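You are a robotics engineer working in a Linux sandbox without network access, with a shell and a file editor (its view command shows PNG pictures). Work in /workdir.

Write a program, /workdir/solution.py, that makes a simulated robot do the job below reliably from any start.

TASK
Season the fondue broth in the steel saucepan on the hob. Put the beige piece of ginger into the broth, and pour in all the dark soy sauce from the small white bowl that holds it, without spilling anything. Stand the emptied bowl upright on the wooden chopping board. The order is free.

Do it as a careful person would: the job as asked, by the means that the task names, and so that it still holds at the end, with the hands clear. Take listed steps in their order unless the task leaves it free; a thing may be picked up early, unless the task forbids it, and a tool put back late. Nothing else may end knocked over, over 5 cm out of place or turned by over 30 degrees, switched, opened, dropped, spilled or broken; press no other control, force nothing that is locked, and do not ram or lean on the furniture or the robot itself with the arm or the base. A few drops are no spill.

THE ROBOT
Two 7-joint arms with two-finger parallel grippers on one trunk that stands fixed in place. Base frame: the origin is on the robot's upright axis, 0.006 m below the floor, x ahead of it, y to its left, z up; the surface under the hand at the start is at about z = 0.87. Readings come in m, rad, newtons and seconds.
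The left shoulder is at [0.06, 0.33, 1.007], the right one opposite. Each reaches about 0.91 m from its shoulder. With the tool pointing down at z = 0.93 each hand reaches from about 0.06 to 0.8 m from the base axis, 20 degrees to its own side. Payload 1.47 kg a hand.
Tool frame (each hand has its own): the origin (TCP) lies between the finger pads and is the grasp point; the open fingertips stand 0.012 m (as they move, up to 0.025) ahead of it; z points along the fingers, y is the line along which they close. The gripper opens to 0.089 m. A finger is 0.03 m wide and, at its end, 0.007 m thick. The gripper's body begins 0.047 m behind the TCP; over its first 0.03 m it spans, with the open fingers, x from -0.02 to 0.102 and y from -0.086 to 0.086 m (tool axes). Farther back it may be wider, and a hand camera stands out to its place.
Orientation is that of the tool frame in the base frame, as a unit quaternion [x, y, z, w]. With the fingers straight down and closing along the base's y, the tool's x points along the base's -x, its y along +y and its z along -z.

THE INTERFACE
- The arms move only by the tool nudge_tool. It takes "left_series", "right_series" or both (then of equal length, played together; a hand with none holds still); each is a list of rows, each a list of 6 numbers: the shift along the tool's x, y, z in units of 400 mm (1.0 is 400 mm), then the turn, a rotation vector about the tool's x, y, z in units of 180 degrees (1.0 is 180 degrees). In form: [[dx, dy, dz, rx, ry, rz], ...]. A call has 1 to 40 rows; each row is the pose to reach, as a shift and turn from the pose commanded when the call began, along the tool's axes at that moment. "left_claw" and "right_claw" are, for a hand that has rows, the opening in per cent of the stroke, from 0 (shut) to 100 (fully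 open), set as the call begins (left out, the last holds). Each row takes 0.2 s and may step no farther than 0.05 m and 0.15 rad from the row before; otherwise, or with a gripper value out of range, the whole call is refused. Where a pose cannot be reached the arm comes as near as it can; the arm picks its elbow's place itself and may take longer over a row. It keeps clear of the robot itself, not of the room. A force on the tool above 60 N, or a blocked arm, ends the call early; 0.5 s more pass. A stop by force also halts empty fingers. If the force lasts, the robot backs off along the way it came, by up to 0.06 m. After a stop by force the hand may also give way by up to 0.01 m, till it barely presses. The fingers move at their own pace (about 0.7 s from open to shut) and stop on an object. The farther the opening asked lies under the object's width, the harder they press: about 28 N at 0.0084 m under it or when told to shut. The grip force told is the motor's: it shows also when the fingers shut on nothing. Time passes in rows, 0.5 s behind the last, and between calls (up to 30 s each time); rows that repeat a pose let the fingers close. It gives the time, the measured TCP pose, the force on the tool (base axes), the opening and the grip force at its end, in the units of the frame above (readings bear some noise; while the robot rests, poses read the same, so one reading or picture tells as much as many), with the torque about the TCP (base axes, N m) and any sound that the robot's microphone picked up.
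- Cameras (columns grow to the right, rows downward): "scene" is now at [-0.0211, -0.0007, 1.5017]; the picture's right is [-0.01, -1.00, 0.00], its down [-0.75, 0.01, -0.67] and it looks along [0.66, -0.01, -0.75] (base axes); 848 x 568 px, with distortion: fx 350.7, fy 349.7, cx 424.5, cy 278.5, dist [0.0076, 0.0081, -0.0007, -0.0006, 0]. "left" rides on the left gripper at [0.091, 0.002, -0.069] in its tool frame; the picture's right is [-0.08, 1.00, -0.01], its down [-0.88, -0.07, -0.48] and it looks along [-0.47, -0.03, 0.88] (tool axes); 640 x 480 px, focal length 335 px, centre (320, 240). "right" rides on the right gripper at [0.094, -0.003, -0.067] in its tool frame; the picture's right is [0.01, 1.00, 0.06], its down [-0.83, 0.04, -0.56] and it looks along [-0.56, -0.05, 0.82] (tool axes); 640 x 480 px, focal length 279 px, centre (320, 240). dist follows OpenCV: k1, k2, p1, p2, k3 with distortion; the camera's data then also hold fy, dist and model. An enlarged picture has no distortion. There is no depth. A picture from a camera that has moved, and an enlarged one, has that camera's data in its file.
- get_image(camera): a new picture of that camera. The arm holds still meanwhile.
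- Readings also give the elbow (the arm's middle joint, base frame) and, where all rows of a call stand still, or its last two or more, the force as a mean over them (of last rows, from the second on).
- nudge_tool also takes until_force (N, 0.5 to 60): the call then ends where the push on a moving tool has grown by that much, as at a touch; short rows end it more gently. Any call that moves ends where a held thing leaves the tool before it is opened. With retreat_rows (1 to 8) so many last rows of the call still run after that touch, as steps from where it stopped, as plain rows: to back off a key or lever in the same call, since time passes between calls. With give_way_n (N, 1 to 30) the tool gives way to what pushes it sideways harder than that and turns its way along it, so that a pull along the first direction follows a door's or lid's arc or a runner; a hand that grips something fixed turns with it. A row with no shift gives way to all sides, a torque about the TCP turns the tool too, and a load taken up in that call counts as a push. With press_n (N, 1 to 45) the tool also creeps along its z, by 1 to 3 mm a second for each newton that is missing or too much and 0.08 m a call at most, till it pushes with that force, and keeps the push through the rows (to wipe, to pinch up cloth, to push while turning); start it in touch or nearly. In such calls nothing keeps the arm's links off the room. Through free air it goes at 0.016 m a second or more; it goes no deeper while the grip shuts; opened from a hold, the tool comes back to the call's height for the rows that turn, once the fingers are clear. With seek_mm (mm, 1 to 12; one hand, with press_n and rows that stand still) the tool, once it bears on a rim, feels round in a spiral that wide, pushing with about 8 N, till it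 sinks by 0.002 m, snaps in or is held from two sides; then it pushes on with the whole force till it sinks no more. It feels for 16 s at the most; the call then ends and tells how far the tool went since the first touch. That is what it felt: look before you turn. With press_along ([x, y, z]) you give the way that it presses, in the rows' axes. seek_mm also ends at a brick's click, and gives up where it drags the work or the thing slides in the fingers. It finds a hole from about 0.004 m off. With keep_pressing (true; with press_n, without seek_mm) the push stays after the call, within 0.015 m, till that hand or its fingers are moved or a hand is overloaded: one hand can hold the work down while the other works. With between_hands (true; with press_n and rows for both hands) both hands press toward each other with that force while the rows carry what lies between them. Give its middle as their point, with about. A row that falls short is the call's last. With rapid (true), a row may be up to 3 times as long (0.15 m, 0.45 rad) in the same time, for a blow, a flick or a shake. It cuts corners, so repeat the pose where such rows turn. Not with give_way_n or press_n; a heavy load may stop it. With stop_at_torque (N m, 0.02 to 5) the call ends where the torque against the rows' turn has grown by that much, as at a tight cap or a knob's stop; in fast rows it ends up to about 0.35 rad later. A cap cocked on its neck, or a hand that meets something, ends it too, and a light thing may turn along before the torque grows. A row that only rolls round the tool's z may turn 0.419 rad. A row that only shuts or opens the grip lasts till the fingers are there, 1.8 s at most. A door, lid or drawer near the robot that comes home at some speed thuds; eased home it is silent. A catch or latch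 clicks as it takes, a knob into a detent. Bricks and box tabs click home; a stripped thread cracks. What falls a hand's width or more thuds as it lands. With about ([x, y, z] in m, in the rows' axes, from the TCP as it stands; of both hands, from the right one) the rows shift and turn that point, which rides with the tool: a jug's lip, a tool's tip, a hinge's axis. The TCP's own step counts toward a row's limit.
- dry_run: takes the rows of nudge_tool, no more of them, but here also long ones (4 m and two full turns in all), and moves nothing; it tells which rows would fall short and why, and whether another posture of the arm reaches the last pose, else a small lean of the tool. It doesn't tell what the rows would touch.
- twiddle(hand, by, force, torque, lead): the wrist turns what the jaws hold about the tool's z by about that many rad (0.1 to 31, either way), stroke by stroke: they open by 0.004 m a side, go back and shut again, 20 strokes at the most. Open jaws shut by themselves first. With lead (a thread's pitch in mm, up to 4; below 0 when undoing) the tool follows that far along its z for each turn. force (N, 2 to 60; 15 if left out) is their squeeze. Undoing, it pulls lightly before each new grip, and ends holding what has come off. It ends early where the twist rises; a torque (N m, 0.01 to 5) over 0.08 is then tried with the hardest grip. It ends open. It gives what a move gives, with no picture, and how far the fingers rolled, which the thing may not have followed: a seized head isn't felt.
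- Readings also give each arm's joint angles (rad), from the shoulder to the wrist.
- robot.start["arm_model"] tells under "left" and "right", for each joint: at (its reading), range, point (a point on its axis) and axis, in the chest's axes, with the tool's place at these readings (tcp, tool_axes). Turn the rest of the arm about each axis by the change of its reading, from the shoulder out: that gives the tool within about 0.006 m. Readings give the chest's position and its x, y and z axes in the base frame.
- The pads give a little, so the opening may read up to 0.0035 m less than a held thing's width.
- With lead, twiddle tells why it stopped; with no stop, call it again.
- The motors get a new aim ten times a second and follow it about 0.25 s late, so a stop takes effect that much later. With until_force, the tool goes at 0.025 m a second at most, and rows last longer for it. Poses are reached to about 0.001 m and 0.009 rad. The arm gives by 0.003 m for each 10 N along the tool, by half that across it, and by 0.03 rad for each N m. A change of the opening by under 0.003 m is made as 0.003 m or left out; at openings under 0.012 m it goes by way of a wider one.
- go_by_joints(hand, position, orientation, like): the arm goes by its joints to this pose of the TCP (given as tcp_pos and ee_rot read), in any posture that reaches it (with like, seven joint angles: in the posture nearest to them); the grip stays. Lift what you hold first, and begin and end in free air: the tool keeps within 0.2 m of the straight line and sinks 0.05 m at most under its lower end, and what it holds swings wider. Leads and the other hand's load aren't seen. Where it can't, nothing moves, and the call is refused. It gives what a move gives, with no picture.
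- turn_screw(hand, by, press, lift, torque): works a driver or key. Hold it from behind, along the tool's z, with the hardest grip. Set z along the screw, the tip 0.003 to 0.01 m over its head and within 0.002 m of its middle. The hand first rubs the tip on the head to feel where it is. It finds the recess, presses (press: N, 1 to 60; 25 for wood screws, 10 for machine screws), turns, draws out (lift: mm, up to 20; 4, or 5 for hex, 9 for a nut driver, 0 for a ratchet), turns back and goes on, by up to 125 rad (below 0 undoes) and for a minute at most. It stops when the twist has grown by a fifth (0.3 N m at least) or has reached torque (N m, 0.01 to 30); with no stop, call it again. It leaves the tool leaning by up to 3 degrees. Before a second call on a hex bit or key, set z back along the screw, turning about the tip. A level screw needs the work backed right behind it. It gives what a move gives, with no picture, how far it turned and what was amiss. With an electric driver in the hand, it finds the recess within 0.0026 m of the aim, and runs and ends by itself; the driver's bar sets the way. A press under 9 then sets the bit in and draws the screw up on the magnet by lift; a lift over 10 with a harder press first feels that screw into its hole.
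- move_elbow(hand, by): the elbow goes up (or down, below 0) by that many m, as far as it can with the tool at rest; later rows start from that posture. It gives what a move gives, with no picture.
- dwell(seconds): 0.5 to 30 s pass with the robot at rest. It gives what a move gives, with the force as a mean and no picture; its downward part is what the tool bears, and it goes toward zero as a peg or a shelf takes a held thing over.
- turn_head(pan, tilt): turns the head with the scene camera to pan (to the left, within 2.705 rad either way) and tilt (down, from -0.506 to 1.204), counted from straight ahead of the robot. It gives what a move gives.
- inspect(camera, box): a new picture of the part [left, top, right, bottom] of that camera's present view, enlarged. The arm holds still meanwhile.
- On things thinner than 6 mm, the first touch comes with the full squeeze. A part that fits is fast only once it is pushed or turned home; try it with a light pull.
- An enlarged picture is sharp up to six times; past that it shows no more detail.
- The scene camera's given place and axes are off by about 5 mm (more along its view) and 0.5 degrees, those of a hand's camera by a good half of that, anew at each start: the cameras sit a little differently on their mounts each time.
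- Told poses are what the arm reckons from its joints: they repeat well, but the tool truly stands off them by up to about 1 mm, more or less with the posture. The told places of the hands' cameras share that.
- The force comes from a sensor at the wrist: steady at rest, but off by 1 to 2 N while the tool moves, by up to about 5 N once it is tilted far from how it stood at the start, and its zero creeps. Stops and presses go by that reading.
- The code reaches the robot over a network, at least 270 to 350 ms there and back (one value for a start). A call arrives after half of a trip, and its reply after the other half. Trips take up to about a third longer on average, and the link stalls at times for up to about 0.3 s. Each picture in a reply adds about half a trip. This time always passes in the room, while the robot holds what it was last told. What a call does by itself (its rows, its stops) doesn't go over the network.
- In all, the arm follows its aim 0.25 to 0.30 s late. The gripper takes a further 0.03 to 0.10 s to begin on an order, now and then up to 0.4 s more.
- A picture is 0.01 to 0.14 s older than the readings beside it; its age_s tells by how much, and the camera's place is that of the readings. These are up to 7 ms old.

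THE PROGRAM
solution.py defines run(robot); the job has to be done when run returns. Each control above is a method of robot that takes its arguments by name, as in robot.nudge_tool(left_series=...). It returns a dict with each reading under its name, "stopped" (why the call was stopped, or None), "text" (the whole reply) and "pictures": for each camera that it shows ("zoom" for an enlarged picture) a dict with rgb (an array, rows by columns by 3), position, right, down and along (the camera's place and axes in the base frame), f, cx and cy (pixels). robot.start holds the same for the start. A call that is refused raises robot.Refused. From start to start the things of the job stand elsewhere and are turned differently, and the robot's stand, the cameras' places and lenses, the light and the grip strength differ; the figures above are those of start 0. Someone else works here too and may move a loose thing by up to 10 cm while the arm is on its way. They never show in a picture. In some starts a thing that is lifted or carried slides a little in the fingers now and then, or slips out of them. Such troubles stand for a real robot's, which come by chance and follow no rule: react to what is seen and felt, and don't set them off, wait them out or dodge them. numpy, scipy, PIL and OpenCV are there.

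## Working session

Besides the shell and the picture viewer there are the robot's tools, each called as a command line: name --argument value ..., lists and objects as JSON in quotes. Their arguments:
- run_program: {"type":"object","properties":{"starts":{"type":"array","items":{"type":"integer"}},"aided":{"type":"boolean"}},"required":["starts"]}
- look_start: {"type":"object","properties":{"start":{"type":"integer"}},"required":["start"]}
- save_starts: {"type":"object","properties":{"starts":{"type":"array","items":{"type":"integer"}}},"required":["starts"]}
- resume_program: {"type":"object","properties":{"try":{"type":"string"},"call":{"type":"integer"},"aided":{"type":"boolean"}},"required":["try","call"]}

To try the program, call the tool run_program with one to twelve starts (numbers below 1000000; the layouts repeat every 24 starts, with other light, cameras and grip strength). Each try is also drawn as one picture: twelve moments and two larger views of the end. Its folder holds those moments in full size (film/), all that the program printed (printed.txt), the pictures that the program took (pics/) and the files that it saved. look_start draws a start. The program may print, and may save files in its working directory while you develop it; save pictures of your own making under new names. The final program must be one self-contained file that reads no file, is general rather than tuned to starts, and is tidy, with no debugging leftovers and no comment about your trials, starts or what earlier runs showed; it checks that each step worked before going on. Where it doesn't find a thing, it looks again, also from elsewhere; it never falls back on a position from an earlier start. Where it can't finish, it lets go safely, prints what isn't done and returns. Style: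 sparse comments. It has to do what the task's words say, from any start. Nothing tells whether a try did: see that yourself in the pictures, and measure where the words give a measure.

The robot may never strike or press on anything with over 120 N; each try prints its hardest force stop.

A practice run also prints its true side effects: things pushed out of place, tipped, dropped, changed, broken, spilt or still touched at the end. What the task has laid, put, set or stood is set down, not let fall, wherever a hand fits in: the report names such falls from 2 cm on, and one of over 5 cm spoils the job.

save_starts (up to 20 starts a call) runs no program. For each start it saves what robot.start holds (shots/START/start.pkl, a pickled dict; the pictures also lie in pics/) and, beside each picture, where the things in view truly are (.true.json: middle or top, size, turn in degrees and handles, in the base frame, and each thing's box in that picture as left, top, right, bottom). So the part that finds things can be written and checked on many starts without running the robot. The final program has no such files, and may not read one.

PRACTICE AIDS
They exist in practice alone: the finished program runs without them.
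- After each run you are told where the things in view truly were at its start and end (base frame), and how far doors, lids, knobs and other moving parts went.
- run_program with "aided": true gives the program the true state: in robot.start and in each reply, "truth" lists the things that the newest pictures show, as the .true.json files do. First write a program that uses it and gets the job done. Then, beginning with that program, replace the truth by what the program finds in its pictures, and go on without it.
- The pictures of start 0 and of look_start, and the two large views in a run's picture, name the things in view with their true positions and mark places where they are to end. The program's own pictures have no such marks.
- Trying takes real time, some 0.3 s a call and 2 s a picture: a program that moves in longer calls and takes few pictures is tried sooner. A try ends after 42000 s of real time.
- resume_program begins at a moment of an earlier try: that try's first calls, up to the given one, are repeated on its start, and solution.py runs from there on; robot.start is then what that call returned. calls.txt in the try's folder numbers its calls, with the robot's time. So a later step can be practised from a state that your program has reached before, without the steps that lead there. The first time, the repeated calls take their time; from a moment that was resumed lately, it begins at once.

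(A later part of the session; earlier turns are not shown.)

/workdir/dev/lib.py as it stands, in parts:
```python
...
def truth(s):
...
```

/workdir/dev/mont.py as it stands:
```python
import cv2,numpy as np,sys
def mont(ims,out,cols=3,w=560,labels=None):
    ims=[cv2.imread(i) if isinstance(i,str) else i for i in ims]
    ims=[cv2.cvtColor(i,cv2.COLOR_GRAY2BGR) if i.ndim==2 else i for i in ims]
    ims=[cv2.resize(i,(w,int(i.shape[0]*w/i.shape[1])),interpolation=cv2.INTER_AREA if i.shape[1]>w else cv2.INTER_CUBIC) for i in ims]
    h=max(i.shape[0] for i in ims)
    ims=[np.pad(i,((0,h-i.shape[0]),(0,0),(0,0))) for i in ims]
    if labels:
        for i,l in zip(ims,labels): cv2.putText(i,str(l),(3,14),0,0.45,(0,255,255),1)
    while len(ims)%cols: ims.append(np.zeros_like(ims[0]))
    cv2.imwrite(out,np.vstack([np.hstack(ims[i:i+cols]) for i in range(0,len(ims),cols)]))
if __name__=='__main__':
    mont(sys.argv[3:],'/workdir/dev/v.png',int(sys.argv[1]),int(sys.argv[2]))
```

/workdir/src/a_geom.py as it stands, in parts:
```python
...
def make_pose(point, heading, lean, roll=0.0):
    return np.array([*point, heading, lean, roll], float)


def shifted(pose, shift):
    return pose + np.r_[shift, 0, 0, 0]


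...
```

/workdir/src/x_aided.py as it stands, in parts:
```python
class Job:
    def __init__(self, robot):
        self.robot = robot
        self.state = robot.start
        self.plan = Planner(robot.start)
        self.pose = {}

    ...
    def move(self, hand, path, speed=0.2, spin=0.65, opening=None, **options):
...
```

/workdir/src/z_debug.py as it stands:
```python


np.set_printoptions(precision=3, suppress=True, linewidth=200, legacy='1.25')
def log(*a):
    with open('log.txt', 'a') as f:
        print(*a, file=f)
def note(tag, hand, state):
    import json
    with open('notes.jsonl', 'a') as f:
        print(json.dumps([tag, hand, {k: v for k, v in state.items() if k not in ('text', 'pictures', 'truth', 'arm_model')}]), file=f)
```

run_program --starts '[1,3,5,6,10,12,13,17,18,19,22,24]' --aided true

```text
start 1: the program ran to its end; ended at 150 s after 72 calls; force stops 0; side effects: none; picture: runs/006_start1/film.png
truly, at the start (base frame, m): ginger piece middle [0.687, -0.127, 0.871], turned -78.0 degrees; saucepan middle [0.61, 0.162, 0.894], turned 154.0 degrees; small sauce bowl middle [0.769, -0.041, 0.877], turned 74.0 degrees; chopping board top [0.714, -0.209, 0.86], turned -78.0 degrees; three zone key middle [0.337, 0.164, 0.844], slid to -0.0 (shut 0.0, open 0.001); four zone key middle [0.339, 0.12, 0.844], slid to -0.0 (shut 0.0, open 0.001); two zone key middle [0.335, 0.208, 0.844], slid to -0.0 (shut 0.0, open 0.001); one zone key middle [0.333, 0.251, 0.844], slid to -0.0 (shut 0.0, open 0.001); plus key middle [0.33, 0.318, 0.844], slid to -0.0 (shut 0.0, open 0.001); minus key middle [0.328, 0.362, 0.844], slid to -0.0 (shut 0.0, open 0.001); tea towel middle [0.414, -0.212, 0.842], its own corners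 [[0.314, -0.363, 0.84], [0.318, -0.362, 0.842], [0.317, -0.355, 0.843], [0.317, -0.351, 0.845]], 26% lying open; power key middle [0.326, 0.405, 0.844], slid to -0.0 (shut 0.0, open 0.001)
truly, at the end (base frame, m): ginger piece middle [0.688, 0.124, 0.899], turned -41.0 degrees; saucepan middle [0.61, 0.162, 0.894], turned 154.0 degrees; small sauce bowl middle [0.771, -0.042, 0.877], turned 73.0 degrees; chopping board top [0.714, -0.209, 0.86], turned -78.0 degrees; power key middle [0.326, 0.405, 0.844], slid to -0.0 (shut 0.0, open 0.001); minus key middle [0.328, 0.362, 0.844], slid to -0.0 (shut 0.0, open 0.001); plus key middle [0.33, 0.318, 0.844], slid to -0.0 (shut 0.0, open 0.001)
truly, parts that move: three zone key slides from 0 (shut) to 1 (open) mm: -0 at the start, -0 to -0 on the way, -0 at the end; four zone key slides from 0 (shut) to 1 (open) mm: -0 at the start, -0 to -0 on the way, -0 at the end; two zone key slides from 0 (shut) to 1 (open) mm: -0 at the start, -0 to -0 on the way, -0 at the end; one zone key slides from 0 (shut) to 1 (open) mm: -0 at the start, -0 to -0 on the way, -0 at the end; plus key slides from 0 (shut) to 1 (open) mm: -0 at the start, -0 to -0 on the way, -0 at the end; minus key slides from 0 (shut) to 1 (open) mm: -0 at the start, -0 to -0 on the way, -0 at the end; power key slides from 0 (shut) to 1 (open) mm: -0 at the start, -0 to -0 on the way, -0 at the end; spring onion leaf turns from -70 (shut) to 70 (open) degrees: 0 at the start, 0 to 0 on the way, 0 at the end

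start 3: the program ran to its end; ended at 162 s after 72 calls; force stops 0; side effects: none; picture: runs/006_start3/film.png
truly, at the start (base frame, m): ginger piece middle [0.727, -0.052, 0.883], turned -81.0 degrees; saucepan middle [0.556, 0.197, 0.906], turned 119.0 degrees; small sauce bowl middle [0.731, -0.123, 0.889], turned -85.0 degrees; chopping board top [0.677, -0.236, 0.872], turned -85.0 degrees; four zone key middle [0.311, 0.122, 0.856], slid to -0.0 (shut 0.0, open 0.001); three zone key middle [0.312, 0.165, 0.856], slid to -0.0 (shut 0.0, open 0.001); two zone key middle [0.312, 0.209, 0.856], slid to -0.0 (shut 0.0, open 0.001); one zone key middle [0.313, 0.252, 0.856], slid to -0.0 (shut 0.0, open 0.001); plus key middle [0.314, 0.319, 0.856], slid to -0.0 (shut 0.0, open 0.001); tea towel middle [0.362, -0.224, 0.853], its own corners [[0.251, -0.372, 0.852], [0.256, -0.371, 0.854], [0.255, -0.364, 0.855], [0.255, -0.36, 0.857]], 26% lying open; minus key middle [0.314, 0.362, 0.856], slid to -0.0 (shut 0.0, open 0.001); teaspoon middle [0.611, -0.081, 0.879], turned -5.0 degrees
truly, at the end (base frame, m): ginger piece middle [0.606, 0.124, 0.913], turned -170.0 degrees; saucepan middle [0.556, 0.197, 0.906], turned 119.0 degrees; small sauce bowl middle [0.73, -0.123, 0.889], turned -85.0 degrees; chopping board top [0.677, -0.236, 0.872], turned -85.0 degrees; power key middle [0.315, 0.406, 0.856], slid to -0.0 (shut 0.0, open 0.001); minus key middle [0.314, 0.362, 0.856], slid to -0.0 (shut 0.0, open 0.001); plus key middle [0.314, 0.319, 0.856], slid to -0.0 (shut 0.0, open 0.001)
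truly, parts that move: four zone key slides from 0 (shut) to 1 (open) mm: -0 at the start, -0 to -0 on the way, -0 at the end; three zone key slides from 0 (shut) to 1 (open) mm: -0 at the start, -0 to -0 on the way, -0 at the end; two zone key slides from 0 (shut) to 1 (open) mm: -0 at the start, -0 to -0 on the way, -0 at the end; one zone key slides from 0 (shut) to 1 (open) mm: -0 at the start, -0 to -0 on the way, -0 at the end; plus key slides from 0 (shut) to 1 (open) mm: -0 at the start, -0 to -0 on the way, -0 at the end; minus key slides from 0 (shut) to 1 (open) mm: -0 at the start, -0 to -0 on the way, -0 at the end; power key slides from 0 (shut) to 1 (open) mm: -0 at the start, -0 to -0 on the way, -0 at the end; spring onion leaf turns from -70 (shut) to 70 (open) degrees: 0 at the start, 0 to 0 on the way, 0 at the end

start 5: the program ran to its end; ended at 155 s after 71 calls; force stops 0; side effects: none; picture: runs/006_start5/film.png
truly, at the start (base frame, m): ginger piece middle [0.61, -0.392, 0.868], turned -155.0 degrees; saucepan middle [0.562, 0.053, 0.891], turned -173.0 degrees; small sauce bowl middle [0.726, -0.09, 0.875], turned 94.0 degrees; chopping board top [0.656, -0.253, 0.858], turned -77.0 degrees; tea towel middle [0.327, -0.254, 0.839], its own corners [[0.216, -0.398, 0.838], [0.221, -0.397, 0.839], [0.22, -0.39, 0.841], [0.22, -0.386, 0.843]], 26% lying open; four zone key middle [0.294, 0.094, 0.841], slid to -0.0 (shut 0.0, open 0.001); three zone key middle [0.295, 0.135, 0.841], slid to -0.0 (shut 0.0, open 0.001); two zone key middle [0.296, 0.175, 0.841], slid to -0.0 (shut 0.0, open 0.001); spring onion middle [0.531, -0.209, 0.865], turned -77.0 degrees; one zone key middle [0.297, 0.216, 0.841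], slid to -0.0 (shut 0.0, open 0.001); spring onion middle [0.572, -0.219, 0.865], turned -77.0 degrees
truly, at the end (base frame, m): ginger piece middle [0.651, 0.071, 0.897], turned 160.0 degrees; saucepan middle [0.562, 0.053, 0.891], turned -173.0 degrees; small sauce bowl middle [0.718, -0.081, 0.875], turned 102.0 degrees; chopping board top [0.656, -0.253, 0.858], turned -77.0 degrees; power key middle [0.3, 0.359, 0.841], slid to -0.0 (shut 0.0, open 0.001)
truly, parts that move: four zone key slides from 0 (shut) to 1 (open) mm: -0 at the start, -0 to -0 on the way, -0 at the end; three zone key slides from 0 (shut) to 1 (open) mm: -0 at the start, -0 to -0 on the way, -0 at the end; two zone key slides from 0 (shut) to 1 (open) mm: -0 at the start, -0 to -0 on the way, -0 at the end; one zone key slides from 0 (shut) to 1 (open) mm: -0 at the start, -0 to -0 on the way, -0 at the end; power key slides from 0 (shut) to 1 (open) mm: -0 at the start, -0 to -0 on the way, -0 at the end; spring onion leaf turns from -70 (shut) to 70 (open) degrees: -0 at the start, -0 to -0 on the way, -0 at the end; spring onion leaf turns from -70 (shut) to 70 (open) degrees: -0 at the start, -0 to -0 on the way, -0 at the end; spring onion leaf turns from -70 (shut) to 70 (open) degrees: -0 at the start, -0 to -0 on the way, -0 at the end

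start 6: the program ran to its end; ended at 158 s after 72 calls; force stops 0; side effects: none; picture: runs/006_start6/film.png
truly, at the start (base frame, m): ginger piece middle [0.596, -0.191, 0.867], turned 74.0 degrees; saucepan middle [0.602, 0.35, 0.89], turned 97.0 degrees; small sauce bowl middle [0.747, 0.025, 0.874], turned -94.0 degrees; chopping board top [0.686, -0.131, 0.857], turned -78.0 degrees; lid middle [0.426, 0.352, 0.929], turned -14.0 degrees
truly, at the end (base frame, m): ginger piece middle [0.616, 0.272, 0.896], turned 18.0 degrees; saucepan middle [0.602, 0.35, 0.89], turned 97.0 degrees; small sauce bowl middle [0.747, 0.024, 0.874], turned -95.0 degrees; chopping board top [0.686, -0.131, 0.857], turned -78.0 degrees; lid middle [0.426, 0.352, 0.929], turned -14.0 degrees; curry jar middle [0.426, 0.352, 0.888], turned -14.0 degrees; minus key middle [0.295, 0.411, 0.841], slid to -0.0 (shut 0.0, open 0.001); power key middle [0.291, 0.452, 0.841], slid to -0.0 (shut 0.0, open 0.001); plus key middle [0.298, 0.369, 0.841], slid to -0.0 (shut 0.0, open 0.001)
truly, parts that move: minus key slides from 0 (shut) to 1 (open) mm: -0 at the start, -0 to -0 on the way, -0 at the end; power key slides from 0 (shut) to 1 (open) mm: -0 at the start, -0 to -0 on the way, -0 at the end; plus key slides from 0 (shut) to 1 (open) mm: -0 at the start, -0 to -0 on the way, -0 at the end; spring onion leaf turns from -70 (shut) to 70 (open) degrees: 0 at the start, 0 to 0 on the way, 0 at the end; spring onion leaf turns from -70 (shut) to 70 (open) degrees: -0 at the start, -0 to -0 on the way, -0 at the end; spring onion leaf turns from -70 (shut) to 70 (open) degrees: 0 at the start, 0 to 0 on the way, 0 at the end; spring onion leaf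 turns from -70 (shut) to 70 (open) degrees: -0 at the start, -0 to -0 on the way, -0 at the end; spring onion leaf turns from -70 (shut) to 70 (open) degrees: -0 at the start, -0 to -0 on the way, -0 at the end

start 10: the program ran to its end; ended at 160 s after 72 calls; force stops 0; side effects: none; picture: runs/006_start10/film.png
truly, at the start (base frame, m): ginger piece middle [0.754, 0.242, 0.888], turned -89.0 degrees; saucepan middle [0.764, -0.27, 0.911], turned -109.0 degrees; small sauce bowl middle [0.585, 0.025, 0.894], turned -93.0 degrees; chopping board top [0.675, 0.199, 0.877], turned 91.0 degrees; lime half middle [0.569, 0.194, 0.918], turned 91.0 degrees; glass citrus juicer middle [0.575, 0.2, 0.901], turned -48.0 degrees; lid middle [0.448, 0.443, 0.946], turned 167.0 degrees; lid middle [0.528, -0.29, 0.946], turned -1.0 degrees; stock box lid middle [0.481, -0.116, 0.869], turned to -0.0 degrees (shut 0.0, open 150.0); stock cube box middle [0.48, -0.116, 0.862], turned 86.0 degrees; curry jar middle [0.448, 0.443, 0.903], turned 167.0 degrees
truly, at the end (base frame, m): ginger piece middle [0.779, -0.169, 0.917], turned -142.0 degrees; saucepan middle [0.764, -0.27, 0.911], turned -109.0 degrees; small sauce bowl middle [0.585, 0.026, 0.894], turned -93.0 degrees; chopping board top [0.675, 0.199, 0.877], turned 91.0 degrees; lid middle [0.448, 0.443, 0.946], turned 167.0 degrees; curry jar middle [0.448, 0.443, 0.903], turned 167.0 degrees; lid middle [0.528, -0.29, 0.946], turned -1.0 degrees; cumin jar middle [0.528, -0.29, 0.903], turned -1.0 degrees
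truly, parts that move: stock box lid turns from 0 (shut) to 150 (open) degrees: -0 at the start, -0 to -0 on the way, -0 at the end; spring onion leaf turns from -70 (shut) to 70 (open) degrees: 0 at the start, 0 to 0 on the way, 0 at the end; spring onion leaf turns from -70 (shut) to 70 (open) degrees: 0 at the start, 0 to 0 on the way, 0 at the end; spring onion leaf turns from -70 (shut) to 70 (open) degrees: 0 at the start, 0 to 0 on the way, 0 at the end; spring onion leaf turns from -70 (shut) to 70 (open) degrees: 0 at the start, 0 to 0 on the way, 0 at the end; spring onion leaf turns from -70 (shut) to 70 (open) degrees: 0 at the start, 0 to 0 on the way, 0 at the end; spring onion leaf turns from -70 (shut) to 70 (open) degrees: 0 at the start, 0 to 0 on the way, 0 at the end; spring onion leaf turns from -70 (shut) to 70 (open) degrees: 0 at the start, 0 to 0 on the way, 0 at the end

start 12: the program ran to its end; ended at 150 s after 71 calls; force stops 0; side effects: none; picture: runs/006_start12/film.png
truly, at the start (base frame, m): ginger piece middle [0.614, -0.194, 0.893], turned -77.0 degrees; saucepan middle [0.633, 0.161, 0.915], turned 97.0 degrees; small sauce bowl middle [0.684, -0.11, 0.898], turned 76.0 degrees; chopping board top [0.642, -0.278, 0.881], turned -77.0 degrees; four zone key middle [0.298, 0.079, 0.864], slid to -0.0 (shut 0.0, open 0.001); three zone key middle [0.299, 0.121, 0.864], slid to -0.0 (shut 0.0, open 0.001); spring onion middle [0.513, -0.234, 0.888], turned -77.0 degrees; tea towel middle [0.336, -0.278, 0.862], its own corners [[0.223, -0.427, 0.86], [0.227, -0.426, 0.862], [0.227, -0.419, 0.863], [0.227, -0.415, 0.865]], 26% lying open; two zone key middle [0.3, 0.162, 0.864], slid to -0.0 (shut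 0.0, open 0.001); one zone key middle [0.3, 0.204, 0.864], slid to -0.0 (shut 0.0, open 0.001); spring onion middle [0.554, -0.243, 0.889], turned -77.0 degrees; teaspoon middle [0.555, -0.132, 0.888], turned 3.0 degrees; plus key middle [0.301, 0.268, 0.864], slid to -0.0 (shut 0.0, open 0.001); minus key middle [0.302, 0.31, 0.864], slid to -0.0 (shut 0.0, open 0.001); spring onion leaf middle [0.595, -0.335, 0.885], turned to 0.0 degrees (shut -70.0, open 70.0); spring onion leaf middle [0.602, -0.327, 0.884], turned to -0.0 degrees (shut -70.0, open 70.0)
truly, at the end (base frame, m): ginger piece middle [0.648, 0.073, 0.921], turned 23.0 degrees; saucepan middle [0.633, 0.161, 0.915], turned 97.0 degrees; small sauce bowl middle [0.685, -0.109, 0.898], turned 72.0 degrees; chopping board top [0.642, -0.278, 0.881], turned -77.0 degrees; power key middle [0.303, 0.351, 0.864], slid to -0.0 (shut 0.0, open 0.001); minus key middle [0.302, 0.31, 0.864], slid to -0.0 (shut 0.0, open 0.001); ladle middle [0.428, 0.549, 0.903], turned 1.0 degrees; tea towel middle [0.336, -0.278, 0.862], its own corners [[0.223, -0.427, 0.86], [0.227, -0.426, 0.862], [0.227, -0.419, 0.863], [0.227, -0.415, 0.865]], 26% lying open; plus key middle [0.301, 0.268, 0.864], slid to -0.0 (shut 0.0, open 0.001)
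truly, parts that move: four zone key slides from 0 (shut) to 1 (open) mm: -0 at the start, -0 to -0 on the way, -0 at the end; three zone key slides from 0 (shut) to 1 (open) mm: -0 at the start, -0 to -0 on the way, -0 at the end; two zone key slides from 0 (shut) to 1 (open) mm: -0 at the start, -0 to -0 on the way, -0 at the end; one zone key slides from 0 (shut) to 1 (open) mm: -0 at the start, -0 to -0 on the way, -0 at the end; plus key slides from 0 (shut) to 1 (open) mm: -0 at the start, -0 to -0 on the way, -0 at the end; minus key slides from 0 (shut) to 1 (open) mm: -0 at the start, -0 to -0 on the way, -0 at the end; spring onion leaf turns from -70 (shut) to 70 (open) degrees: 0 at the start, 0 to 0 on the way, 0 at the end; spring onion leaf turns from -70 (shut) to 70 (open) degrees: -0 at the start, -0 to -0 on the way, -0 at the end

start 13: the program ran to its end; ended at 160 s after 72 calls; force stops 0; side effects: none; picture: runs/006_start13/film.png
truly, at the start (base frame, m): ginger piece middle [0.63, 0.136, 0.868], turned 82.0 degrees; saucepan middle [0.797, -0.224, 0.892], turned -36.0 degrees; small sauce bowl middle [0.514, 0.08, 0.875], turned -153.0 degrees; chopping board top [0.633, 0.223, 0.858], turned 82.0 degrees; lime half middle [0.529, 0.234, 0.899], turned 82.0 degrees; glass citrus juicer middle [0.536, 0.238, 0.882], turned -57.0 degrees; stock box lid middle [0.507, -0.061, 0.851], turned to -0.0 degrees (shut 0.0, open 150.0); stock cube box middle [0.505, -0.061, 0.844], turned 113.0 degrees; oak chopping board middle [0.633, 0.223, 0.848], turned 82.0 degrees; spring onion leaf middle [0.65, 0.248, 0.862], turned to 0.0 degrees (shut -70.0, open 70.0); teaspoon middle [0.663, 0.059, 0.865], turned 163.0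 degrees; spring onion leaf middle [0.654, 0.273, 0.867], turned to -0.0 degrees (shut -70.0, open 70.0)
truly, at the end (base frame, m): ginger piece middle [0.712, -0.157, 0.897], turned -82.0 degrees; saucepan middle [0.797, -0.224, 0.892], turned -36.0 degrees; small sauce bowl middle [0.499, 0.101, 0.875], turned -144.0 degrees; chopping board top [0.633, 0.223, 0.858], turned 82.0 degrees; fragrant rice box middle [0.513, -0.301, 0.917], turned -3.0 degrees
truly, parts that move: stock box lid turns from 0 (shut) to 150 (open) degrees: -0 at the start, -0 to -0 on the way, -0 at the end; spring onion leaf turns from -70 (shut) to 70 (open) degrees: 0 at the start, 0 to 0 on the way, 0 at the end; spring onion leaf turns from -70 (shut) to 70 (open) degrees: -0 at the start, -0 to -0 on the way, -0 at the end; spring onion leaf turns from -70 (shut) to 70 (open) degrees: -0 at the start, -0 to -0 on the way, -0 at the end; spring onion leaf turns from -70 (shut) to 70 (open) degrees: -0 at the start, -0 to -0 on the way, -0 at the end; spring onion leaf turns from -70 (shut) to 70 (open) degrees: 0 at the start, 0 to 0 on the way, 0 at the end; spring onion leaf turns from -70 (shut) to 70 (open) degrees: 0 at the start, 0 to 0 on the way, 0 at the end; three zone key slides from 0 (shut) to 1 (open) mm: -0 at the start, -0 to -0 on the way, -0 at the end

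start 17: the program ran to its end; ended at 152 s after 72 calls; force stops 0; side effects: none; picture: runs/006_start17/film.png
truly, at the start (base frame, m): ginger piece middle [0.665, 0.094, 0.887], turned 87.0 degrees; saucepan middle [0.76, -0.217, 0.91], turned -9.0 degrees; small sauce bowl middle [0.552, 0.02, 0.893], turned 141.0 degrees; chopping board top [0.66, 0.183, 0.876], turned 87.0 degrees; lime half middle [0.554, 0.185, 0.918], turned 87.0 degrees; glass citrus juicer middle [0.561, 0.19, 0.9], turned -52.0 degrees
truly, at the end (base frame, m): ginger piece middle [0.652, -0.174, 0.916], turned 77.0 degrees; saucepan middle [0.76, -0.217, 0.91], turned -9.0 degrees; small sauce bowl middle [0.552, 0.021, 0.893], turned 142.0 degrees; chopping board top [0.66, 0.183, 0.876], turned 87.0 degrees
truly, parts that move: spring onion leaf turns from -70 (shut) to 70 (open) degrees: -0 at the start, -0 to -0 on the way, -0 at the end; spring onion leaf turns from -70 (shut) to 70 (open) degrees: -0 at the start, -0 to -0 on the way, -0 at the end; spring onion leaf turns from -70 (shut) to 70 (open) degrees: -0 at the start, -0 to -0 on the way, -0 at the end; spring onion leaf turns from -70 (shut) to 70 (open) degrees: -0 at the start, -0 to -0 on the way, -0 at the end; spring onion leaf turns from -70 (shut) to 70 (open) degrees: -0 at the start, -0 to -0 on the way, -0 at the end; spring onion leaf turns from -70 (shut) to 70 (open) degrees: 0 at the start, 0 to 0 on the way, 0 at the end; stock box lid turns from 0 (shut) to 150 (open) degrees: -0 at the start, -0 to -0 on the way, -0 at the end; three zone key slides from 0 (shut) to 1 (open) mm: -0 at the start, -0 to -0 on the way, -0 at the end

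start 18: the program ran to its end; ended at 162 s after 72 calls; force stops 0; side effects: none; picture: runs/006_start18/film.png
truly, at the start (base frame, m): ginger piece middle [0.682, -0.13, 0.889], turned -84.0 degrees; saucepan middle [0.621, 0.191, 0.912], turned 97.0 degrees; small sauce bowl middle [0.753, -0.102, 0.895], turned -84.0 degrees; chopping board top [0.701, -0.217, 0.878], turned -84.0 degrees; four zone key middle [0.317, 0.101, 0.861], slid to -0.0 (shut 0.0, open 0.001); three zone key middle [0.315, 0.143, 0.861], slid to -0.0 (shut 0.0, open 0.001); two zone key middle [0.312, 0.184, 0.861], slid to -0.0 (shut 0.0, open 0.001); one zone key middle [0.31, 0.226, 0.861], slid to -0.0 (shut 0.0, open 0.001); plus key middle [0.306, 0.289, 0.861], slid to -0.0 (shut 0.0, open 0.001); lid middle [0.431, 0.444, 0.952], turned -113.0 degrees; minus key middle [0.304, 0.331, 0.861], slid to -0.0 (shut 0.0, open 0.001)
truly, at the end (base frame, m): ginger piece middle [0.633, 0.103, 0.918], turned -171.0 degrees; saucepan middle [0.621, 0.191, 0.912], turned 97.0 degrees; small sauce bowl middle [0.754, -0.103, 0.895], turned -81.0 degrees; chopping board top [0.701, -0.217, 0.878], turned -84.0 degrees; lid middle [0.431, 0.444, 0.952], turned -113.0 degrees; curry jar middle [0.431, 0.444, 0.909], turned -113.0 degrees; power key middle [0.301, 0.372, 0.861], slid to -0.0 (shut 0.0, open 0.001); minus key middle [0.304, 0.331, 0.861], slid to -0.0 (shut 0.0, open 0.001); plus key middle [0.306, 0.289, 0.861], slid to -0.0 (shut 0.0, open 0.001)
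truly, parts that move: four zone key slides from 0 (shut) to 1 (open) mm: -0 at the start, -0 to -0 on the way, -0 at the end; three zone key slides from 0 (shut) to 1 (open) mm: -0 at the start, -0 to -0 on the way, -0 at the end; two zone key slides from 0 (shut) to 1 (open) mm: -0 at the start, -0 to -0 on the way, -0 at the end; one zone key slides from 0 (shut) to 1 (open) mm: -0 at the start, -0 to -0 on the way, -0 at the end; plus key slides from 0 (shut) to 1 (open) mm: -0 at the start, -0 to -0 on the way, -0 at the end; minus key slides from 0 (shut) to 1 (open) mm: -0 at the start, -0 to -0 on the way, -0 at the end; power key slides from 0 (shut) to 1 (open) mm: -0 at the start, -0 to -0 on the way, -0 at the end; spring onion leaf turns from -70 (shut) to 70 (open) degrees: 0 at the start, 0 to 0 on the way, 0 at the end

start 19: the program ran to its end; ended at 160 s after 72 calls; force stops 0; side effects: none; picture: runs/006_start19/film.png
truly, at the start (base frame, m): ginger piece middle [0.713, 0.268, 0.878], turned -154.0 degrees; saucepan middle [0.747, -0.286, 0.9], turned -100.0 degrees; small sauce bowl middle [0.589, 0.032, 0.884], turned 100.0 degrees; chopping board top [0.632, 0.147, 0.867], turned 100.0 degrees; lime half middle [0.531, 0.125, 0.907], turned 100.0 degrees; glass citrus juicer middle [0.536, 0.132, 0.89], turned -39.0 degrees; stock box lid middle [0.504, -0.163, 0.861], turned to -0.0 degrees (shut 0.0, open 150.0)
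truly, at the end (base frame, m): ginger piece middle [0.753, -0.181, 0.906], turned 107.0 degrees; saucepan middle [0.747, -0.286, 0.9], turned -100.0 degrees; small sauce bowl middle [0.589, 0.035, 0.884], turned 95.0 degrees; chopping board top [0.632, 0.147, 0.867], turned 100.0 degrees
truly, parts that move: stock box lid turns from 0 (shut) to 150 (open) degrees: -0 at the start, -0 to -0 on the way, -0 at the end; spring onion leaf turns from -70 (shut) to 70 (open) degrees: -0 at the start, -0 to -0 on the way, -0 at the end; spring onion leaf turns from -70 (shut) to 70 (open) degrees: -0 at the start, -0 to -0 on the way, -0 at the end; spring onion leaf turns from -70 (shut) to 70 (open) degrees: -0.1 at the start, -0.1 to -0 on the way, -0 at the end; spring onion leaf turns from -70 (shut) to 70 (open) degrees: 0 at the start, 0 to 0 on the way, -0 at the end; spring onion leaf turns from -70 (shut) to 70 (open) degrees: -0 at the start, -0 to -0 on the way, -0 at the end; spring onion leaf turns from -70 (shut) to 70 (open) degrees: 0 at the start, 0 to 0 on the way, 0 at the end; spring onion leaf turns from -70 (shut) to 70 (open) degrees: 0 at the start, 0 to 0 on the way, 0 at the end

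start 22: the program ran to its end; ended at 157 s after 71 calls; force stops 0; side effects: none; picture: runs/006_start22/film.png
truly, at the start (base frame, m): ginger piece middle [0.655, -0.263, 0.893], turned -97.0 degrees; saucepan middle [0.534, 0.006, 0.916], turned 178.0 degrees; small sauce bowl middle [0.729, -0.252, 0.899], turned -97.0 degrees; chopping board top [0.653, -0.35, 0.882], turned -97.0 degrees; lid middle [0.334, -0.556, 1.067], turned 134.0 degrees; tea towel middle [0.33, -0.329, 0.863], its own corners [[0.204, -0.462, 0.862], [0.209, -0.462, 0.864], [0.209, -0.455, 0.865], [0.209, -0.451, 0.867]], 26% lying open; three zone key middle [0.323, 0.061, 0.866], slid to -0.0 (shut 0.0, open 0.001); two zone key middle [0.328, 0.104, 0.866], slid to -0.0 (shut 0.0, open 0.001); four zone key middle [0.317, 0.019, 0.866], slid to -0.0 (shut 0.0, open 0.001); one zone key middle [0.333, 0.147, 0.866], slid to -0.0 (shut 0.0, open 0.001); washing-up liquid bottle middle [0.334, -0.556, 0.966], turned 134.0 degrees; plus key middle [0.341, 0.213, 0.866], slid to -0.0 (shut 0.0, open 0.001)
truly, at the end (base frame, m): ginger piece middle [0.626, 0.006, 0.922], turned 179.0 degrees; saucepan middle [0.534, 0.006, 0.916], turned 178.0 degrees; small sauce bowl middle [0.729, -0.252, 0.899], turned -97.0 degrees; chopping board top [0.653, -0.35, 0.882], turned -97.0 degrees; lid middle [0.334, -0.556, 1.067], turned 134.0 degrees; washing-up liquid bottle middle [0.334, -0.556, 0.966], turned 134.0 degrees; tea towel middle [0.33, -0.329, 0.863], its own corners [[0.204, -0.462, 0.862], [0.209, -0.462, 0.864], [0.209, -0.455, 0.865], [0.209, -0.451, 0.867]], 26% lying open; power key middle [0.352, 0.299, 0.866], slid to -0.0 (shut 0.0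, open 0.001); minus key middle [0.346, 0.256, 0.866], slid to -0.0 (shut 0.0, open 0.001); pepper mill middle [0.551, 0.228, 0.946], turned 42.0 degrees
truly, parts that move: three zone key slides from 0 (shut) to 1 (open) mm: -0 at the start, -0 to -0 on the way, -0 at the end; two zone key slides from 0 (shut) to 1 (open) mm: -0 at the start, -0 to -0 on the way, -0 at the end; four zone key slides from 0 (shut) to 1 (open) mm: -0 at the start, -0 to -0 on the way, -0 at the end; one zone key slides from 0 (shut) to 1 (open) mm: -0 at the start, -0 to -0 on the way, -0 at the end; plus key slides from 0 (shut) to 1 (open) mm: -0 at the start, -0 to -0 on the way, -0 at the end; minus key slides from 0 (shut) to 1 (open) mm: -0 at the start, -0 to -0 on the way, -0 at the end; power key slides from 0 (shut) to 1 (open) mm: -0 at the start, -0 to -0 on the way, -0 at the end; spring onion leaf turns from -70 (shut) to 70 (open) degrees: 0 at the start, 0 to 0 on the way, 0 at the end

start 24: the program ran to its end; ended at 161 s after 72 calls; force stops 0; side effects: none; picture: runs/006_start24/film.png
truly, at the start (base frame, m): ginger piece middle [0.656, -0.291, 0.903], turned -75.0 degrees; saucepan middle [0.708, 0.252, 0.926], turned 85.0 degrees; small sauce bowl middle [0.796, -0.101, 0.909], turned -84.0 degrees; chopping board top [0.744, -0.216, 0.892], turned -84.0 degrees; lid middle [0.498, 0.292, 1.084], turned -92.0 degrees; washing-up liquid bottle middle [0.498, 0.292, 0.982], turned -92.0 degrees; four zone key middle [0.423, 0.156, 0.875], slid to -0.0 (shut 0.0, open 0.001); tea towel middle [0.438, -0.202, 0.873], its own corners [[0.316, -0.343, 0.871], [0.32, -0.342, 0.873], [0.32, -0.335, 0.874], [0.32, -0.331, 0.876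]], 26% lying open; three zone key middle [0.426, 0.198, 0.875], slid to -0.0 (shut 0.0, open 0.001); two zone key middle [0.43, 0.239, 0.875], slid to -0.0 (shut 0.0, open 0.001); one zone key middle [0.433, 0.28, 0.875], slid to -0.0 (shut 0.0, open 0.001); spring onion middle [0.62, -0.156, 0.9], turned -84.0 degrees; plus key middle [0.438, 0.344, 0.875], slid to -0.0 (shut 0.0, open 0.001); spring onion middle [0.662, -0.172, 0.899], turned -84.0 degrees
truly, at the end (base frame, m): ginger piece middle [0.698, 0.159, 0.932], turned -143.0 degrees; saucepan middle [0.708, 0.252, 0.926], turned 85.0 degrees; small sauce bowl middle [0.795, -0.1, 0.909], turned -88.0 degrees; chopping board top [0.744, -0.216, 0.892], turned -84.0 degrees; lid middle [0.498, 0.292, 1.084], turned -92.0 degrees; washing-up liquid bottle middle [0.498, 0.292, 0.982], turned -92.0 degrees; power key middle [0.445, 0.427, 0.875], slid to -0.0 (shut 0.0, open 0.001); minus key middle [0.441, 0.385, 0.875], slid to -0.0 (shut 0.0, open 0.001); plus key middle [0.438, 0.344, 0.875], slid to -0.0 (shut 0.0, open 0.001); one zone key middle [0.433, 0.28, 0.875], slid to -0.0 (shut 0.0, open 0.001)
truly, parts that move: four zone key slides from 0 (shut) to 1 (open) mm: -0 at the start, -0 to -0 on the way, -0 at the end; three zone key slides from 0 (shut) to 1 (open) mm: -0 at the start, -0 to -0 on the way, -0 at the end; two zone key slides from 0 (shut) to 1 (open) mm: -0 at the start, -0 to -0 on the way, -0 at the end; one zone key slides from 0 (shut) to 1 (open) mm: -0 at the start, -0 to -0 on the way, -0 at the end; plus key slides from 0 (shut) to 1 (open) mm: -0 at the start, -0 to -0 on the way, -0 at the end; minus key slides from 0 (shut) to 1 (open) mm: -0 at the start,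 -0 to -0 on the way, -0 at the end; power key slides from 0 (shut) to 1 (open) mm: -0 at the start, -0 to -0 on the way, -0 at the end; spring onion leaf turns from -70 (shut) to 70 (open) degrees: 0 at the start, 0 to 0 on the way, 0 at the end
```

```bash
cd /workdir; cat >> dev/lib.py <<'E'
def notes(d):
    N=[json.loads(l) for l in open(d+'/notes.jsonl')]
    fs=[f for f in sorted(glob.glob(d+'/pics/*.png')) if '/000_' not in f];out=[]
    for tag,h,st in N:
        if tag=='truth': out[-1].truth=st;continue
        out.append(Thing(tag=tag,hand=h,file=fs[len(out)],p=np.array(st[h+'_tcp_pos']),R=Rotation.from_quat(st[h+'_ee_rot']).as_matrix(),w=st[h+'_grip_width'],state=st))
    return out
E
cat > dev/t3.py <<'E'
from lib import *
for d in sorted(glob.glob('../runs/006*')):
    o=''
    for n in notes(d):
        if n.tag in('atbowl','heldbowl','overpan','emptied') and n.w>0.055:
            t=n.truth['small sauce bowl'];o+=f" {n.tag[:4]} {np.round(1000*(t['centre']-n.p)).astype(int)} t{t['tilt']} w{n.w}";hb=n.hand
        if n.tag=='heldginger': o+=f' | {hb[0]}{n.hand[0]} {n.w}'
    print(d[17:],o)
E
cd dev; python3 t3.py; for s in 10 19; do grep -A40 "^{'left" ../runs/006_start$s/log.txt | grep "^{\|^move" | cut -c1-130 | sed -n '1p;5,6p;10p'; done;  grep ^move ../runs/006_start13/log.txt | sed -n '17,29p' | cut -c1-150
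```

```text
1  atbo [  0   0 -15] t0 w0.0887 held [  1  -1 -15] t1 w0.0653 over [  1   0 -15] t0 w0.0653 empt [  2  -1 -16] t1 w0.0653 | rl 0.0319
10  atbo [  0   0 -16] t0 w0.0887 held [  1   0 -16] t0 w0.0659 over [  0   0 -16] t1 w0.0659 empt [  1   0 -17] t0 w0.0659 | rl 0.0488
12  atbo [  0   1 -16] t0 w0.0887 held [  0   1 -16] t0 w0.0668 over [ -1   1 -16] t1 w0.0668 empt [  0   0 -17] t1 w0.0661 | rr 0.0328
13  atbo [  0   0 -16] t0 w0.0888 | rl 0.0336
17  atbo [  0   0 -16] t0 w0.0888 held [  1   1 -15] t0 w0.0664 over [  0   1 -16] t0 w0.0664 empt [  0   0 -15] t0 w0.0664 | rl 0.0348
18  atbo [  0   0 -17] t0 w0.0888 held [  0   0 -16] t1 w0.0664 over [  0  -1 -16] t0 w0.0664 empt [  1   0 -17] t3 w0.0659 | lr 0.0343
19  atbo [  0   0 -14] t0 w0.0888 held [  0   0 -16] t0 w0.0648 over [ -1   0 -16] t1 w0.064 empt [  1   1 -15] t8 w0.064 | rl 0.0344
22  atbo [  0   0 -16] t0 w0.0888 held [ -1   0 -17] t0 w0.0648 over [  1   0 -15] t0 w0.0648 empt [  0   0 -16] t1 w0.0648 | rr 0.0323
24  atbo [  0   1 -15] t0 w0.0889 held [  0   0 -16] t2 w0.0661 over [  0   0 -16] t1 w0.0661 empt [  0  -1 -16] t1 w0.0661 | lr 0.0376
3  atbo [  0   0 -16] t0 w0.0888 held [ -1  -2 -16] t0 w0.0659 over [ -1  -1 -16] t0 w0.0659 empt [  0  -1 -16] t1 w0.0659 | lr 0.0304
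5  atbo [  0   0 -15] t0 w0.0888 held [  0   2 -17] t1 w0.0644 over [ -2   2 -17] t4 w0.064 empt [ -3   4 -19] t17 w0.0616 | rr 0.034
6  atbo [  1   0 -15] t0 w0.089 held [  0   0 -15] t0 w0.0643 over [  1   1 -15] t0 w0.0643 empt [  0   0 -15] t0 w0.0643 | lr 0.0371
{'left': (0.7854237656597726, 0.5791778089942248), 'right': (28.067068209191497, 0.0486359547976733)}
move left [ 0.665  0.253  0.997 -0.126  0.623  0.   ] 5 err [-0.315 -0.721 -0.1  ] w 0.0887 [0.2, -0.3, -0.5] None
move left [0.752 0.241 0.955 0.397 0.209 0.   ] 11 err [-0.1    0.066 -1.081] w 0.068 [0.1, 0.1, -0.1] None
move left [ 0.765 -0.161  1.019 -0.608  0.803  0.   ] 17 err [ 0.199  0.517 -1.6  ] w 0.0488 [0.4, -0.2, -0.7] None
{'left': (0.0075948573577717445, 0.36161680348800174), 'right': (25.133509862624678, 0.024369393582936688)}
move left [ 0.623  0.277  0.987 -0.095  0.463  0.   ] 5 err [-0.003  0.393 -0.4  ] w 0.0888 [0.1, -0.4, -0.1] None
move left [0.713 0.268 0.945 0.429 0.    0.   ] 11 err [ 0.  -0.9  0.8] w 0.054 [0.2, -0.6, 0.4] None
move left [ 0.734 -0.175  1.006 -0.643  0.803  0.   ] 18 err [-2.688  0.301  0.1  ] w 0.0344 [0.1, -0.7, -0.3] None
move right [0.514 0.08  0.891 0.735 0.95  0.   ] 14 err [0.  0.  0.4] w 0.0888 [2.5, 0.6, 2.5] None
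move right [0.514 0.08  0.891 0.735 0.95  0.   ] 4 err [-0.2  0.1 -0.7] w 0.066 [2.5, 0.7, 2.3] None
move right [0.514 0.08  0.951 0.735 0.95  0.   ] 9 err [ 0.2  0.1 -0.1] w 0.0528 [2.6, 0.7, 2.0] stopped in row 9 (right hand): the held thing left th
move right [ 0.695 -0.156  0.998 -0.026  0.95  -0.   ] 21 err [ 0.356  0.619 -0.4  ] w 0.0528 [2.4, -0.3, 0.7] None
move right [ 0.704 -0.15   0.972 -0.026  0.527  0.438] 12 err [ 0.333 -0.105 -0.208] w 0.0528 [1.6, -0.3, 0.7] None
move right [ 0.726 -0.152  0.971 -0.026  0.372  1.42 ] 25 err [-0.287 -0.492  0.052] w 0.0528 [1.0, -0.3, 0.6] None
move right [ 0.728 -0.167  0.975 -0.026  0.61   2.287] 24 err [-0.52   0.359  0.48 ] w 0.0528 [1.9, -0.3, 0.5] None
move right [ 0.717 -0.173  0.993 -0.026  0.935  2.579] 11 err [ 0.052 -0.249  0.167] w 0.0528 [2.6, 0.2, 1.4] None
move right [ 0.695 -0.156  0.998 -0.026  0.95  -0.   ] 32 err [-0.244  0.419 -0.6  ] w 0.0528 [2.5, -0.2, 1.0] None
move right [0.514 0.08  0.951 0.735 0.95  0.   ] 12 err [-0.1 -0.5 -0.3] w 0.0528 [2.6, 0.9, 2.2] None
move right [0.514 0.08  0.887 0.735 0.95  0.   ] 14 err [-0.1  0.  16.9] w 0.0528 [2.4, 0.6, 2.0] stopped in row 12 (right hand): the force on the too
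move right [0.514 0.08  0.904 0.735 0.95  0.   ] 4 err [0.3 0.5 0.7] w 0.0888 [2.7, 0.6, 2.1] None
move right [0.514 0.08  0.951 0.735 0.95  0.   ] 6 err [ 0.1 -0.8  0.3] w 0.0888 [2.7, 0.5, 1.7] None
```

```bash
cd /workdir/dev; grep -h "stopped in" ../runs/006_start13/log.txt | grep -v '^    q' | cut -c95-400; cat > t4.py <<'E'
from lib import *
ims=[];L=[]
for s in (13,5,19):
    for n in notes(f'../runs/006_start{s}'):
        if n.tag in('atbowl','heldbowl','emptied','setdown'): ims.append(n.file);L.append(f'{s} {n.tag}')
mont(ims,'v.png',4,400,L)
E
python3 t4.py
```

```text
0] stopped in row 9 (right hand): the held thing left the tool; the commanded pose is now the measured one
.0] stopped in row 12 (right hand): the force on the tool changed by as much as was asked; the commanded pose now lies on the row's line, as far along as the tool got
```

View /workdir/dev/v.png

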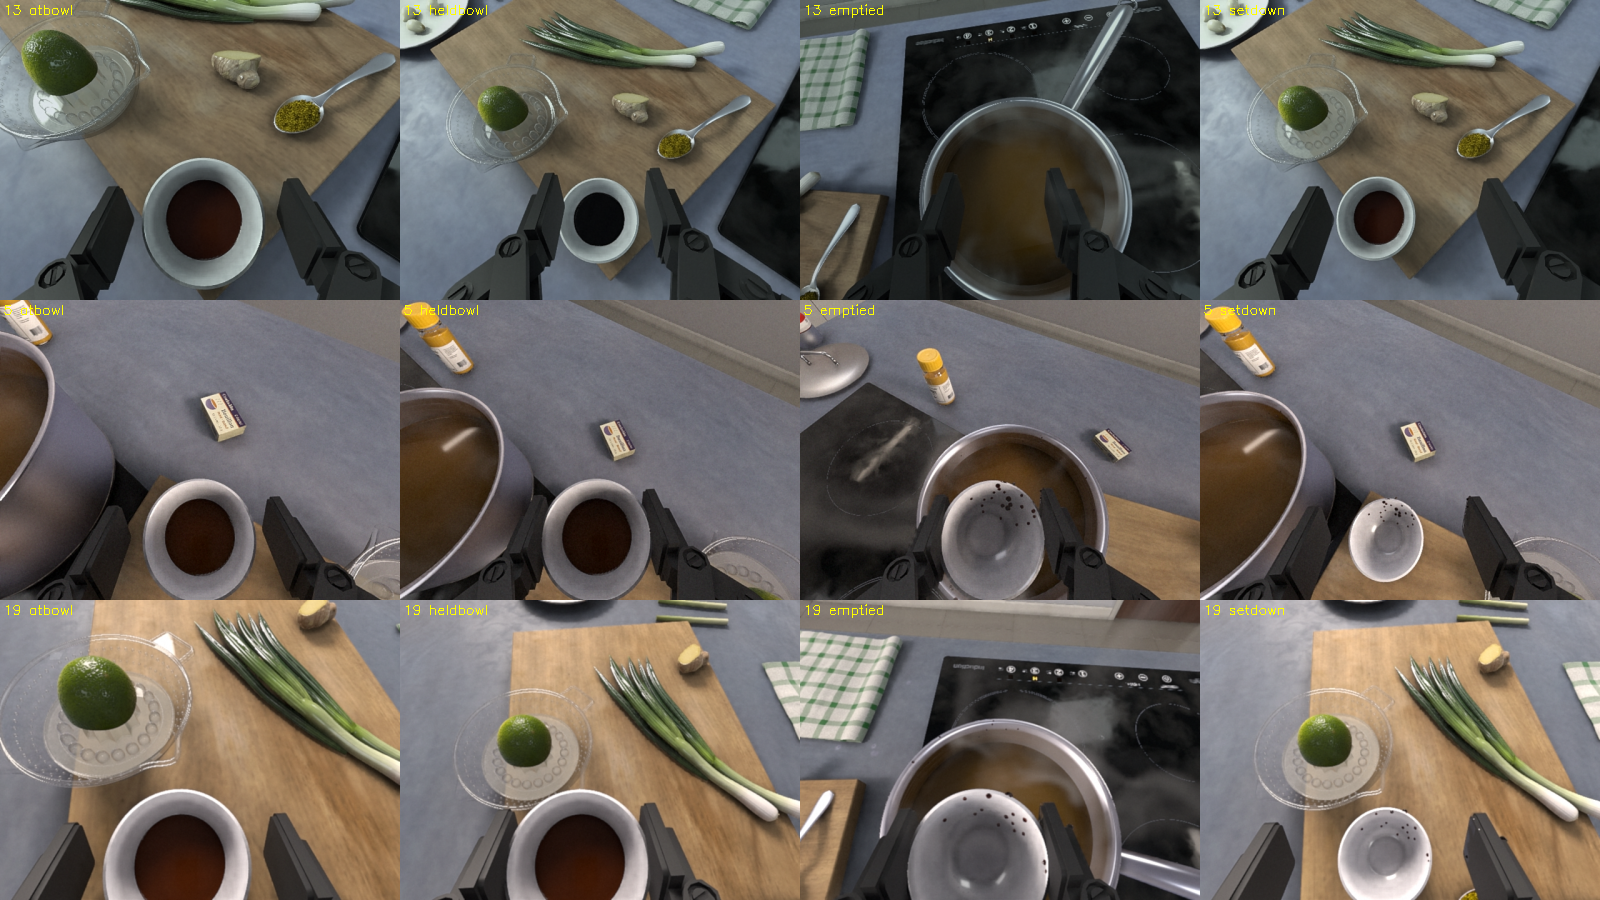

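```bash
cd /workdir; sed -n '30,48p' runs/006_start5/calls.txt | tr '\n' ';'; grep ^move runs/006_start5/log.txt | sed -n '17,27p' | cut -c1-100; cat > src/y_exp.py <<'E'


def run(robot):
    j = Job(robot); j.T = {}
    hand = 'right'
    j.state = robot.dwell(seconds=0.5)
    e = Rotation.from_quat(j.state[hand + '_ee_rot']).as_euler('ZYZ')
    j.pose[hand] = make_pose(j.state[hand + '_tcp_pos'], e[0], np.pi - e[1])
    def rep(tag):
        t = [t for t in robot.get_image(camera=hand)['truth'] if t['name'] == 'small sauce bowl'][0]
        log('R', tag, j.state['time'], j.state[hand + '_grip_width'], j.state[hand + '_grasp_force'], t['tilt'], 1000 * (np.array(t['centre']) - j.state[hand + '_tcp_pos']))
    for k in range(5):
        j.state = robot.dwell(seconds=8); rep('still')
    p = j.pose[hand].copy()
    for k in range(4):
        j.move(hand, [shifted(p, [-0.05, -0.1, 0.02]), p], speed=0.1); rep('moved')
E
cat src/a_geom.py src/b1_view.py src/c_plan.py src/x_aided.py src/y_exp.py src/z_debug.py > solution.py; sed -i 's/self.plan = Planner(robot.start)/self.plan = None/; /q, res = self.plan/d; /log(.    q/d' solution.py
```

```text
30 56.1 s get_image;31 60.0 s nudge_tool;32 60.4 s get_image;33 64.5 s nudge_tool;34 64.9 s get_image;35 66.9 s nudge_tool;36 70.3 s nudge_tool;37 70.9 s get_image;38 75.2 s nudge_tool;39 75.6 s get_image;40 76.2 s dry_run;41 79.5 s nudge_tool;42 85.4 s nudge_tool;43 91.1 s nudge_tool;44 94.2 s nudge_tool;45 97.0 s dwell;46 104.5 s nudge_tool;47 104.8 s get_image;48 107.8 s nudge_tool;move right [ 0.726 -0.09   0.89   0.739  0.95   0.   ] 14 err [-0.2  0.3  0.5] w 0.0888 [-0.4, 0.0, 
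move right [ 0.726 -0.09   0.89   0.739  0.95   0.   ] 4 err [-0.1  0.1  1. ] w 0.0644 [0.4, 0.5, 3.
move right [ 0.726 -0.09   0.95   0.739  0.95   0.   ] 9 err [ 0.3 -1.5 -1.3] w 0.0644 [-0.2, 0.0, 0
move right [ 0.62   0.06   0.997  0.587  0.95  -0.   ] 15 err [ 0.59  -0.368  0.7  ] w 0.064 [0.1, 0
move right [0.625 0.07  0.971 0.587 0.527 0.438] 12 err [ 0.398  0.469 -0.335] w 0.0628 [0.0, 0.1, -
move right [0.644 0.081 0.971 0.587 0.372 1.42 ] 25 err [-1.09   0.607  0.127] w 0.0628 [-0.1, 0.0, 
move right [0.654 0.069 0.975 0.587 0.61  2.287] 24 err [ 0.574 -0.586  0.48 ] w 0.0628 [-0.1, 0.1, 
move right [0.649 0.058 0.993 0.587 0.935 2.579] 11 err [-0.039 -0.141 -0.333] w 0.0628 [-0.4, 0.0, 
move right [ 0.62   0.06   0.997  0.587  0.95  -0.   ] 32 err [ 0.19  -0.168  0.3  ] w 0.0616 [-0.2,
move right [ 0.726 -0.09   0.95   0.739  0.95   0.   ] 9 err [0.7 0.4 0.6] w 0.0612 [-0.1, 0.4, 0.1]
move right [ 0.726 -0.09   0.886  0.739  0.95   0.   ] 14 err [-0.3  1.  13.5] w 0.0612 [-0.5, 0.1, 
```

resume_program --try "006_start5" --call 36 --aided true

```text
start 5: the program ran to its end; ended at 137 s after 19 calls; force stops 0; side effects: soy bowl is still touched; picture: runs/007_start5/film.png
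truly, at the start (base frame, m): ginger piece middle [0.61, -0.392, 0.868], turned -155.0 degrees; saucepan middle [0.562, 0.053, 0.891], turned -173.0 degrees; small sauce bowl middle [0.726, -0.09, 0.875], turned 94.0 degrees; chopping board top [0.656, -0.253, 0.858], turned -77.0 degrees; tea towel middle [0.327, -0.254, 0.839], its own corners [[0.216, -0.398, 0.838], [0.221, -0.397, 0.839], [0.22, -0.39, 0.841], [0.22, -0.386, 0.843]], 26% lying open; four zone key middle [0.294, 0.094, 0.841], slid to -0.0 (shut 0.0, open 0.001); three zone key middle [0.295, 0.135, 0.841], slid to -0.0 (shut 0.0, open 0.001); two zone key middle [0.296, 0.175, 0.841], slid to -0.0 (shut 0.0, open 0.001); spring onion middle [0.531, -0.209, 0.865], turned -77.0 degrees; one zone key middle [0.297, 0.216, 0.841], slid to -0.0 (shut 0.0, open 0.001); spring onion middle [0.572, -0.219, 0.865], turned -77.0 degrees
truly, at the end (base frame, m): ginger piece middle [0.61, -0.392, 0.868], turned -155.0 degrees; saucepan middle [0.562, 0.053, 0.891], turned -173.0 degrees; small sauce bowl middle [0.723, -0.088, 0.929], turned 94.0 degrees; lime half middle [0.757, -0.226, 0.898], turned -78.0 degrees; stock box lid middle [0.835, -0.032, 0.852], turned to -0.0 degrees (shut 0.0, open 150.0); glass citrus juicer middle [0.751, -0.233, 0.881], turned 144.0 degrees; stock cube box middle [0.836, -0.032, 0.844], turned -120.0 degrees; teaspoon middle [0.571, -0.11, 0.864], turned 3.0 degrees; oak chopping board middle [0.656, -0.253, 0.847], turned -77.0 degrees; spring onion middle [0.572, -0.219, 0.865], turned -77.0 degrees; spring onion leaf middle [0.649, -0.282, 0.861], turned to -0.0 degrees (shut -70.0, open 70.0); spring onion leaf middle [0.654, -0.307, 0.866], turned to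 -0.0 degrees (shut -70.0, open 70.0); spring onion middle [0.531, -0.209, 0.865], turned -77.0 degrees; spring onion leaf middle [0.644, -0.307, 0.86], turned to -0.0 degrees (shut -70.0, open 70.0); spring onion leaf middle [0.616, -0.3, 0.861], turned to 0.0 degrees (shut -70.0, open 70.0); spring onion leaf middle [0.639, -0.314, 0.865], turned to -0.0 degrees (shut -70.0, open 70.0)
truly, parts that move: four zone key slides from 0 (shut) to 1 (open) mm: -0 at the start, -0 to -0 on the way, -0 at the end; three zone key slides from 0 (shut) to 1 (open) mm: -0 at the start, -0 to -0 on the way, -0 at the end; two zone key slides from 0 (shut) to 1 (open) mm: -0 at the start, -0 to -0 on the way, -0 at the end; one zone key slides from 0 (shut) to 1 (open) mm: -0 at the start, -0 to -0 on the way, -0 at the end; power key slides from 0 (shut) to 1 (open) mm: -0 at the start, -0 to -0 on the way, -0 at the end; spring onion leaf turns from -70 (shut) to 70 (open) degrees: -0 at the start, -0 to -0 on the way, -0 at the end; spring onion leaf turns from -70 (shut) to 70 (open) degrees: -0 at the start, -0 to -0 on the way, -0 at the end; spring onion leaf turns from -70 (shut) to 70 (open) degrees: -0 at the start, -0 to -0 on the way, -0 at the end
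```

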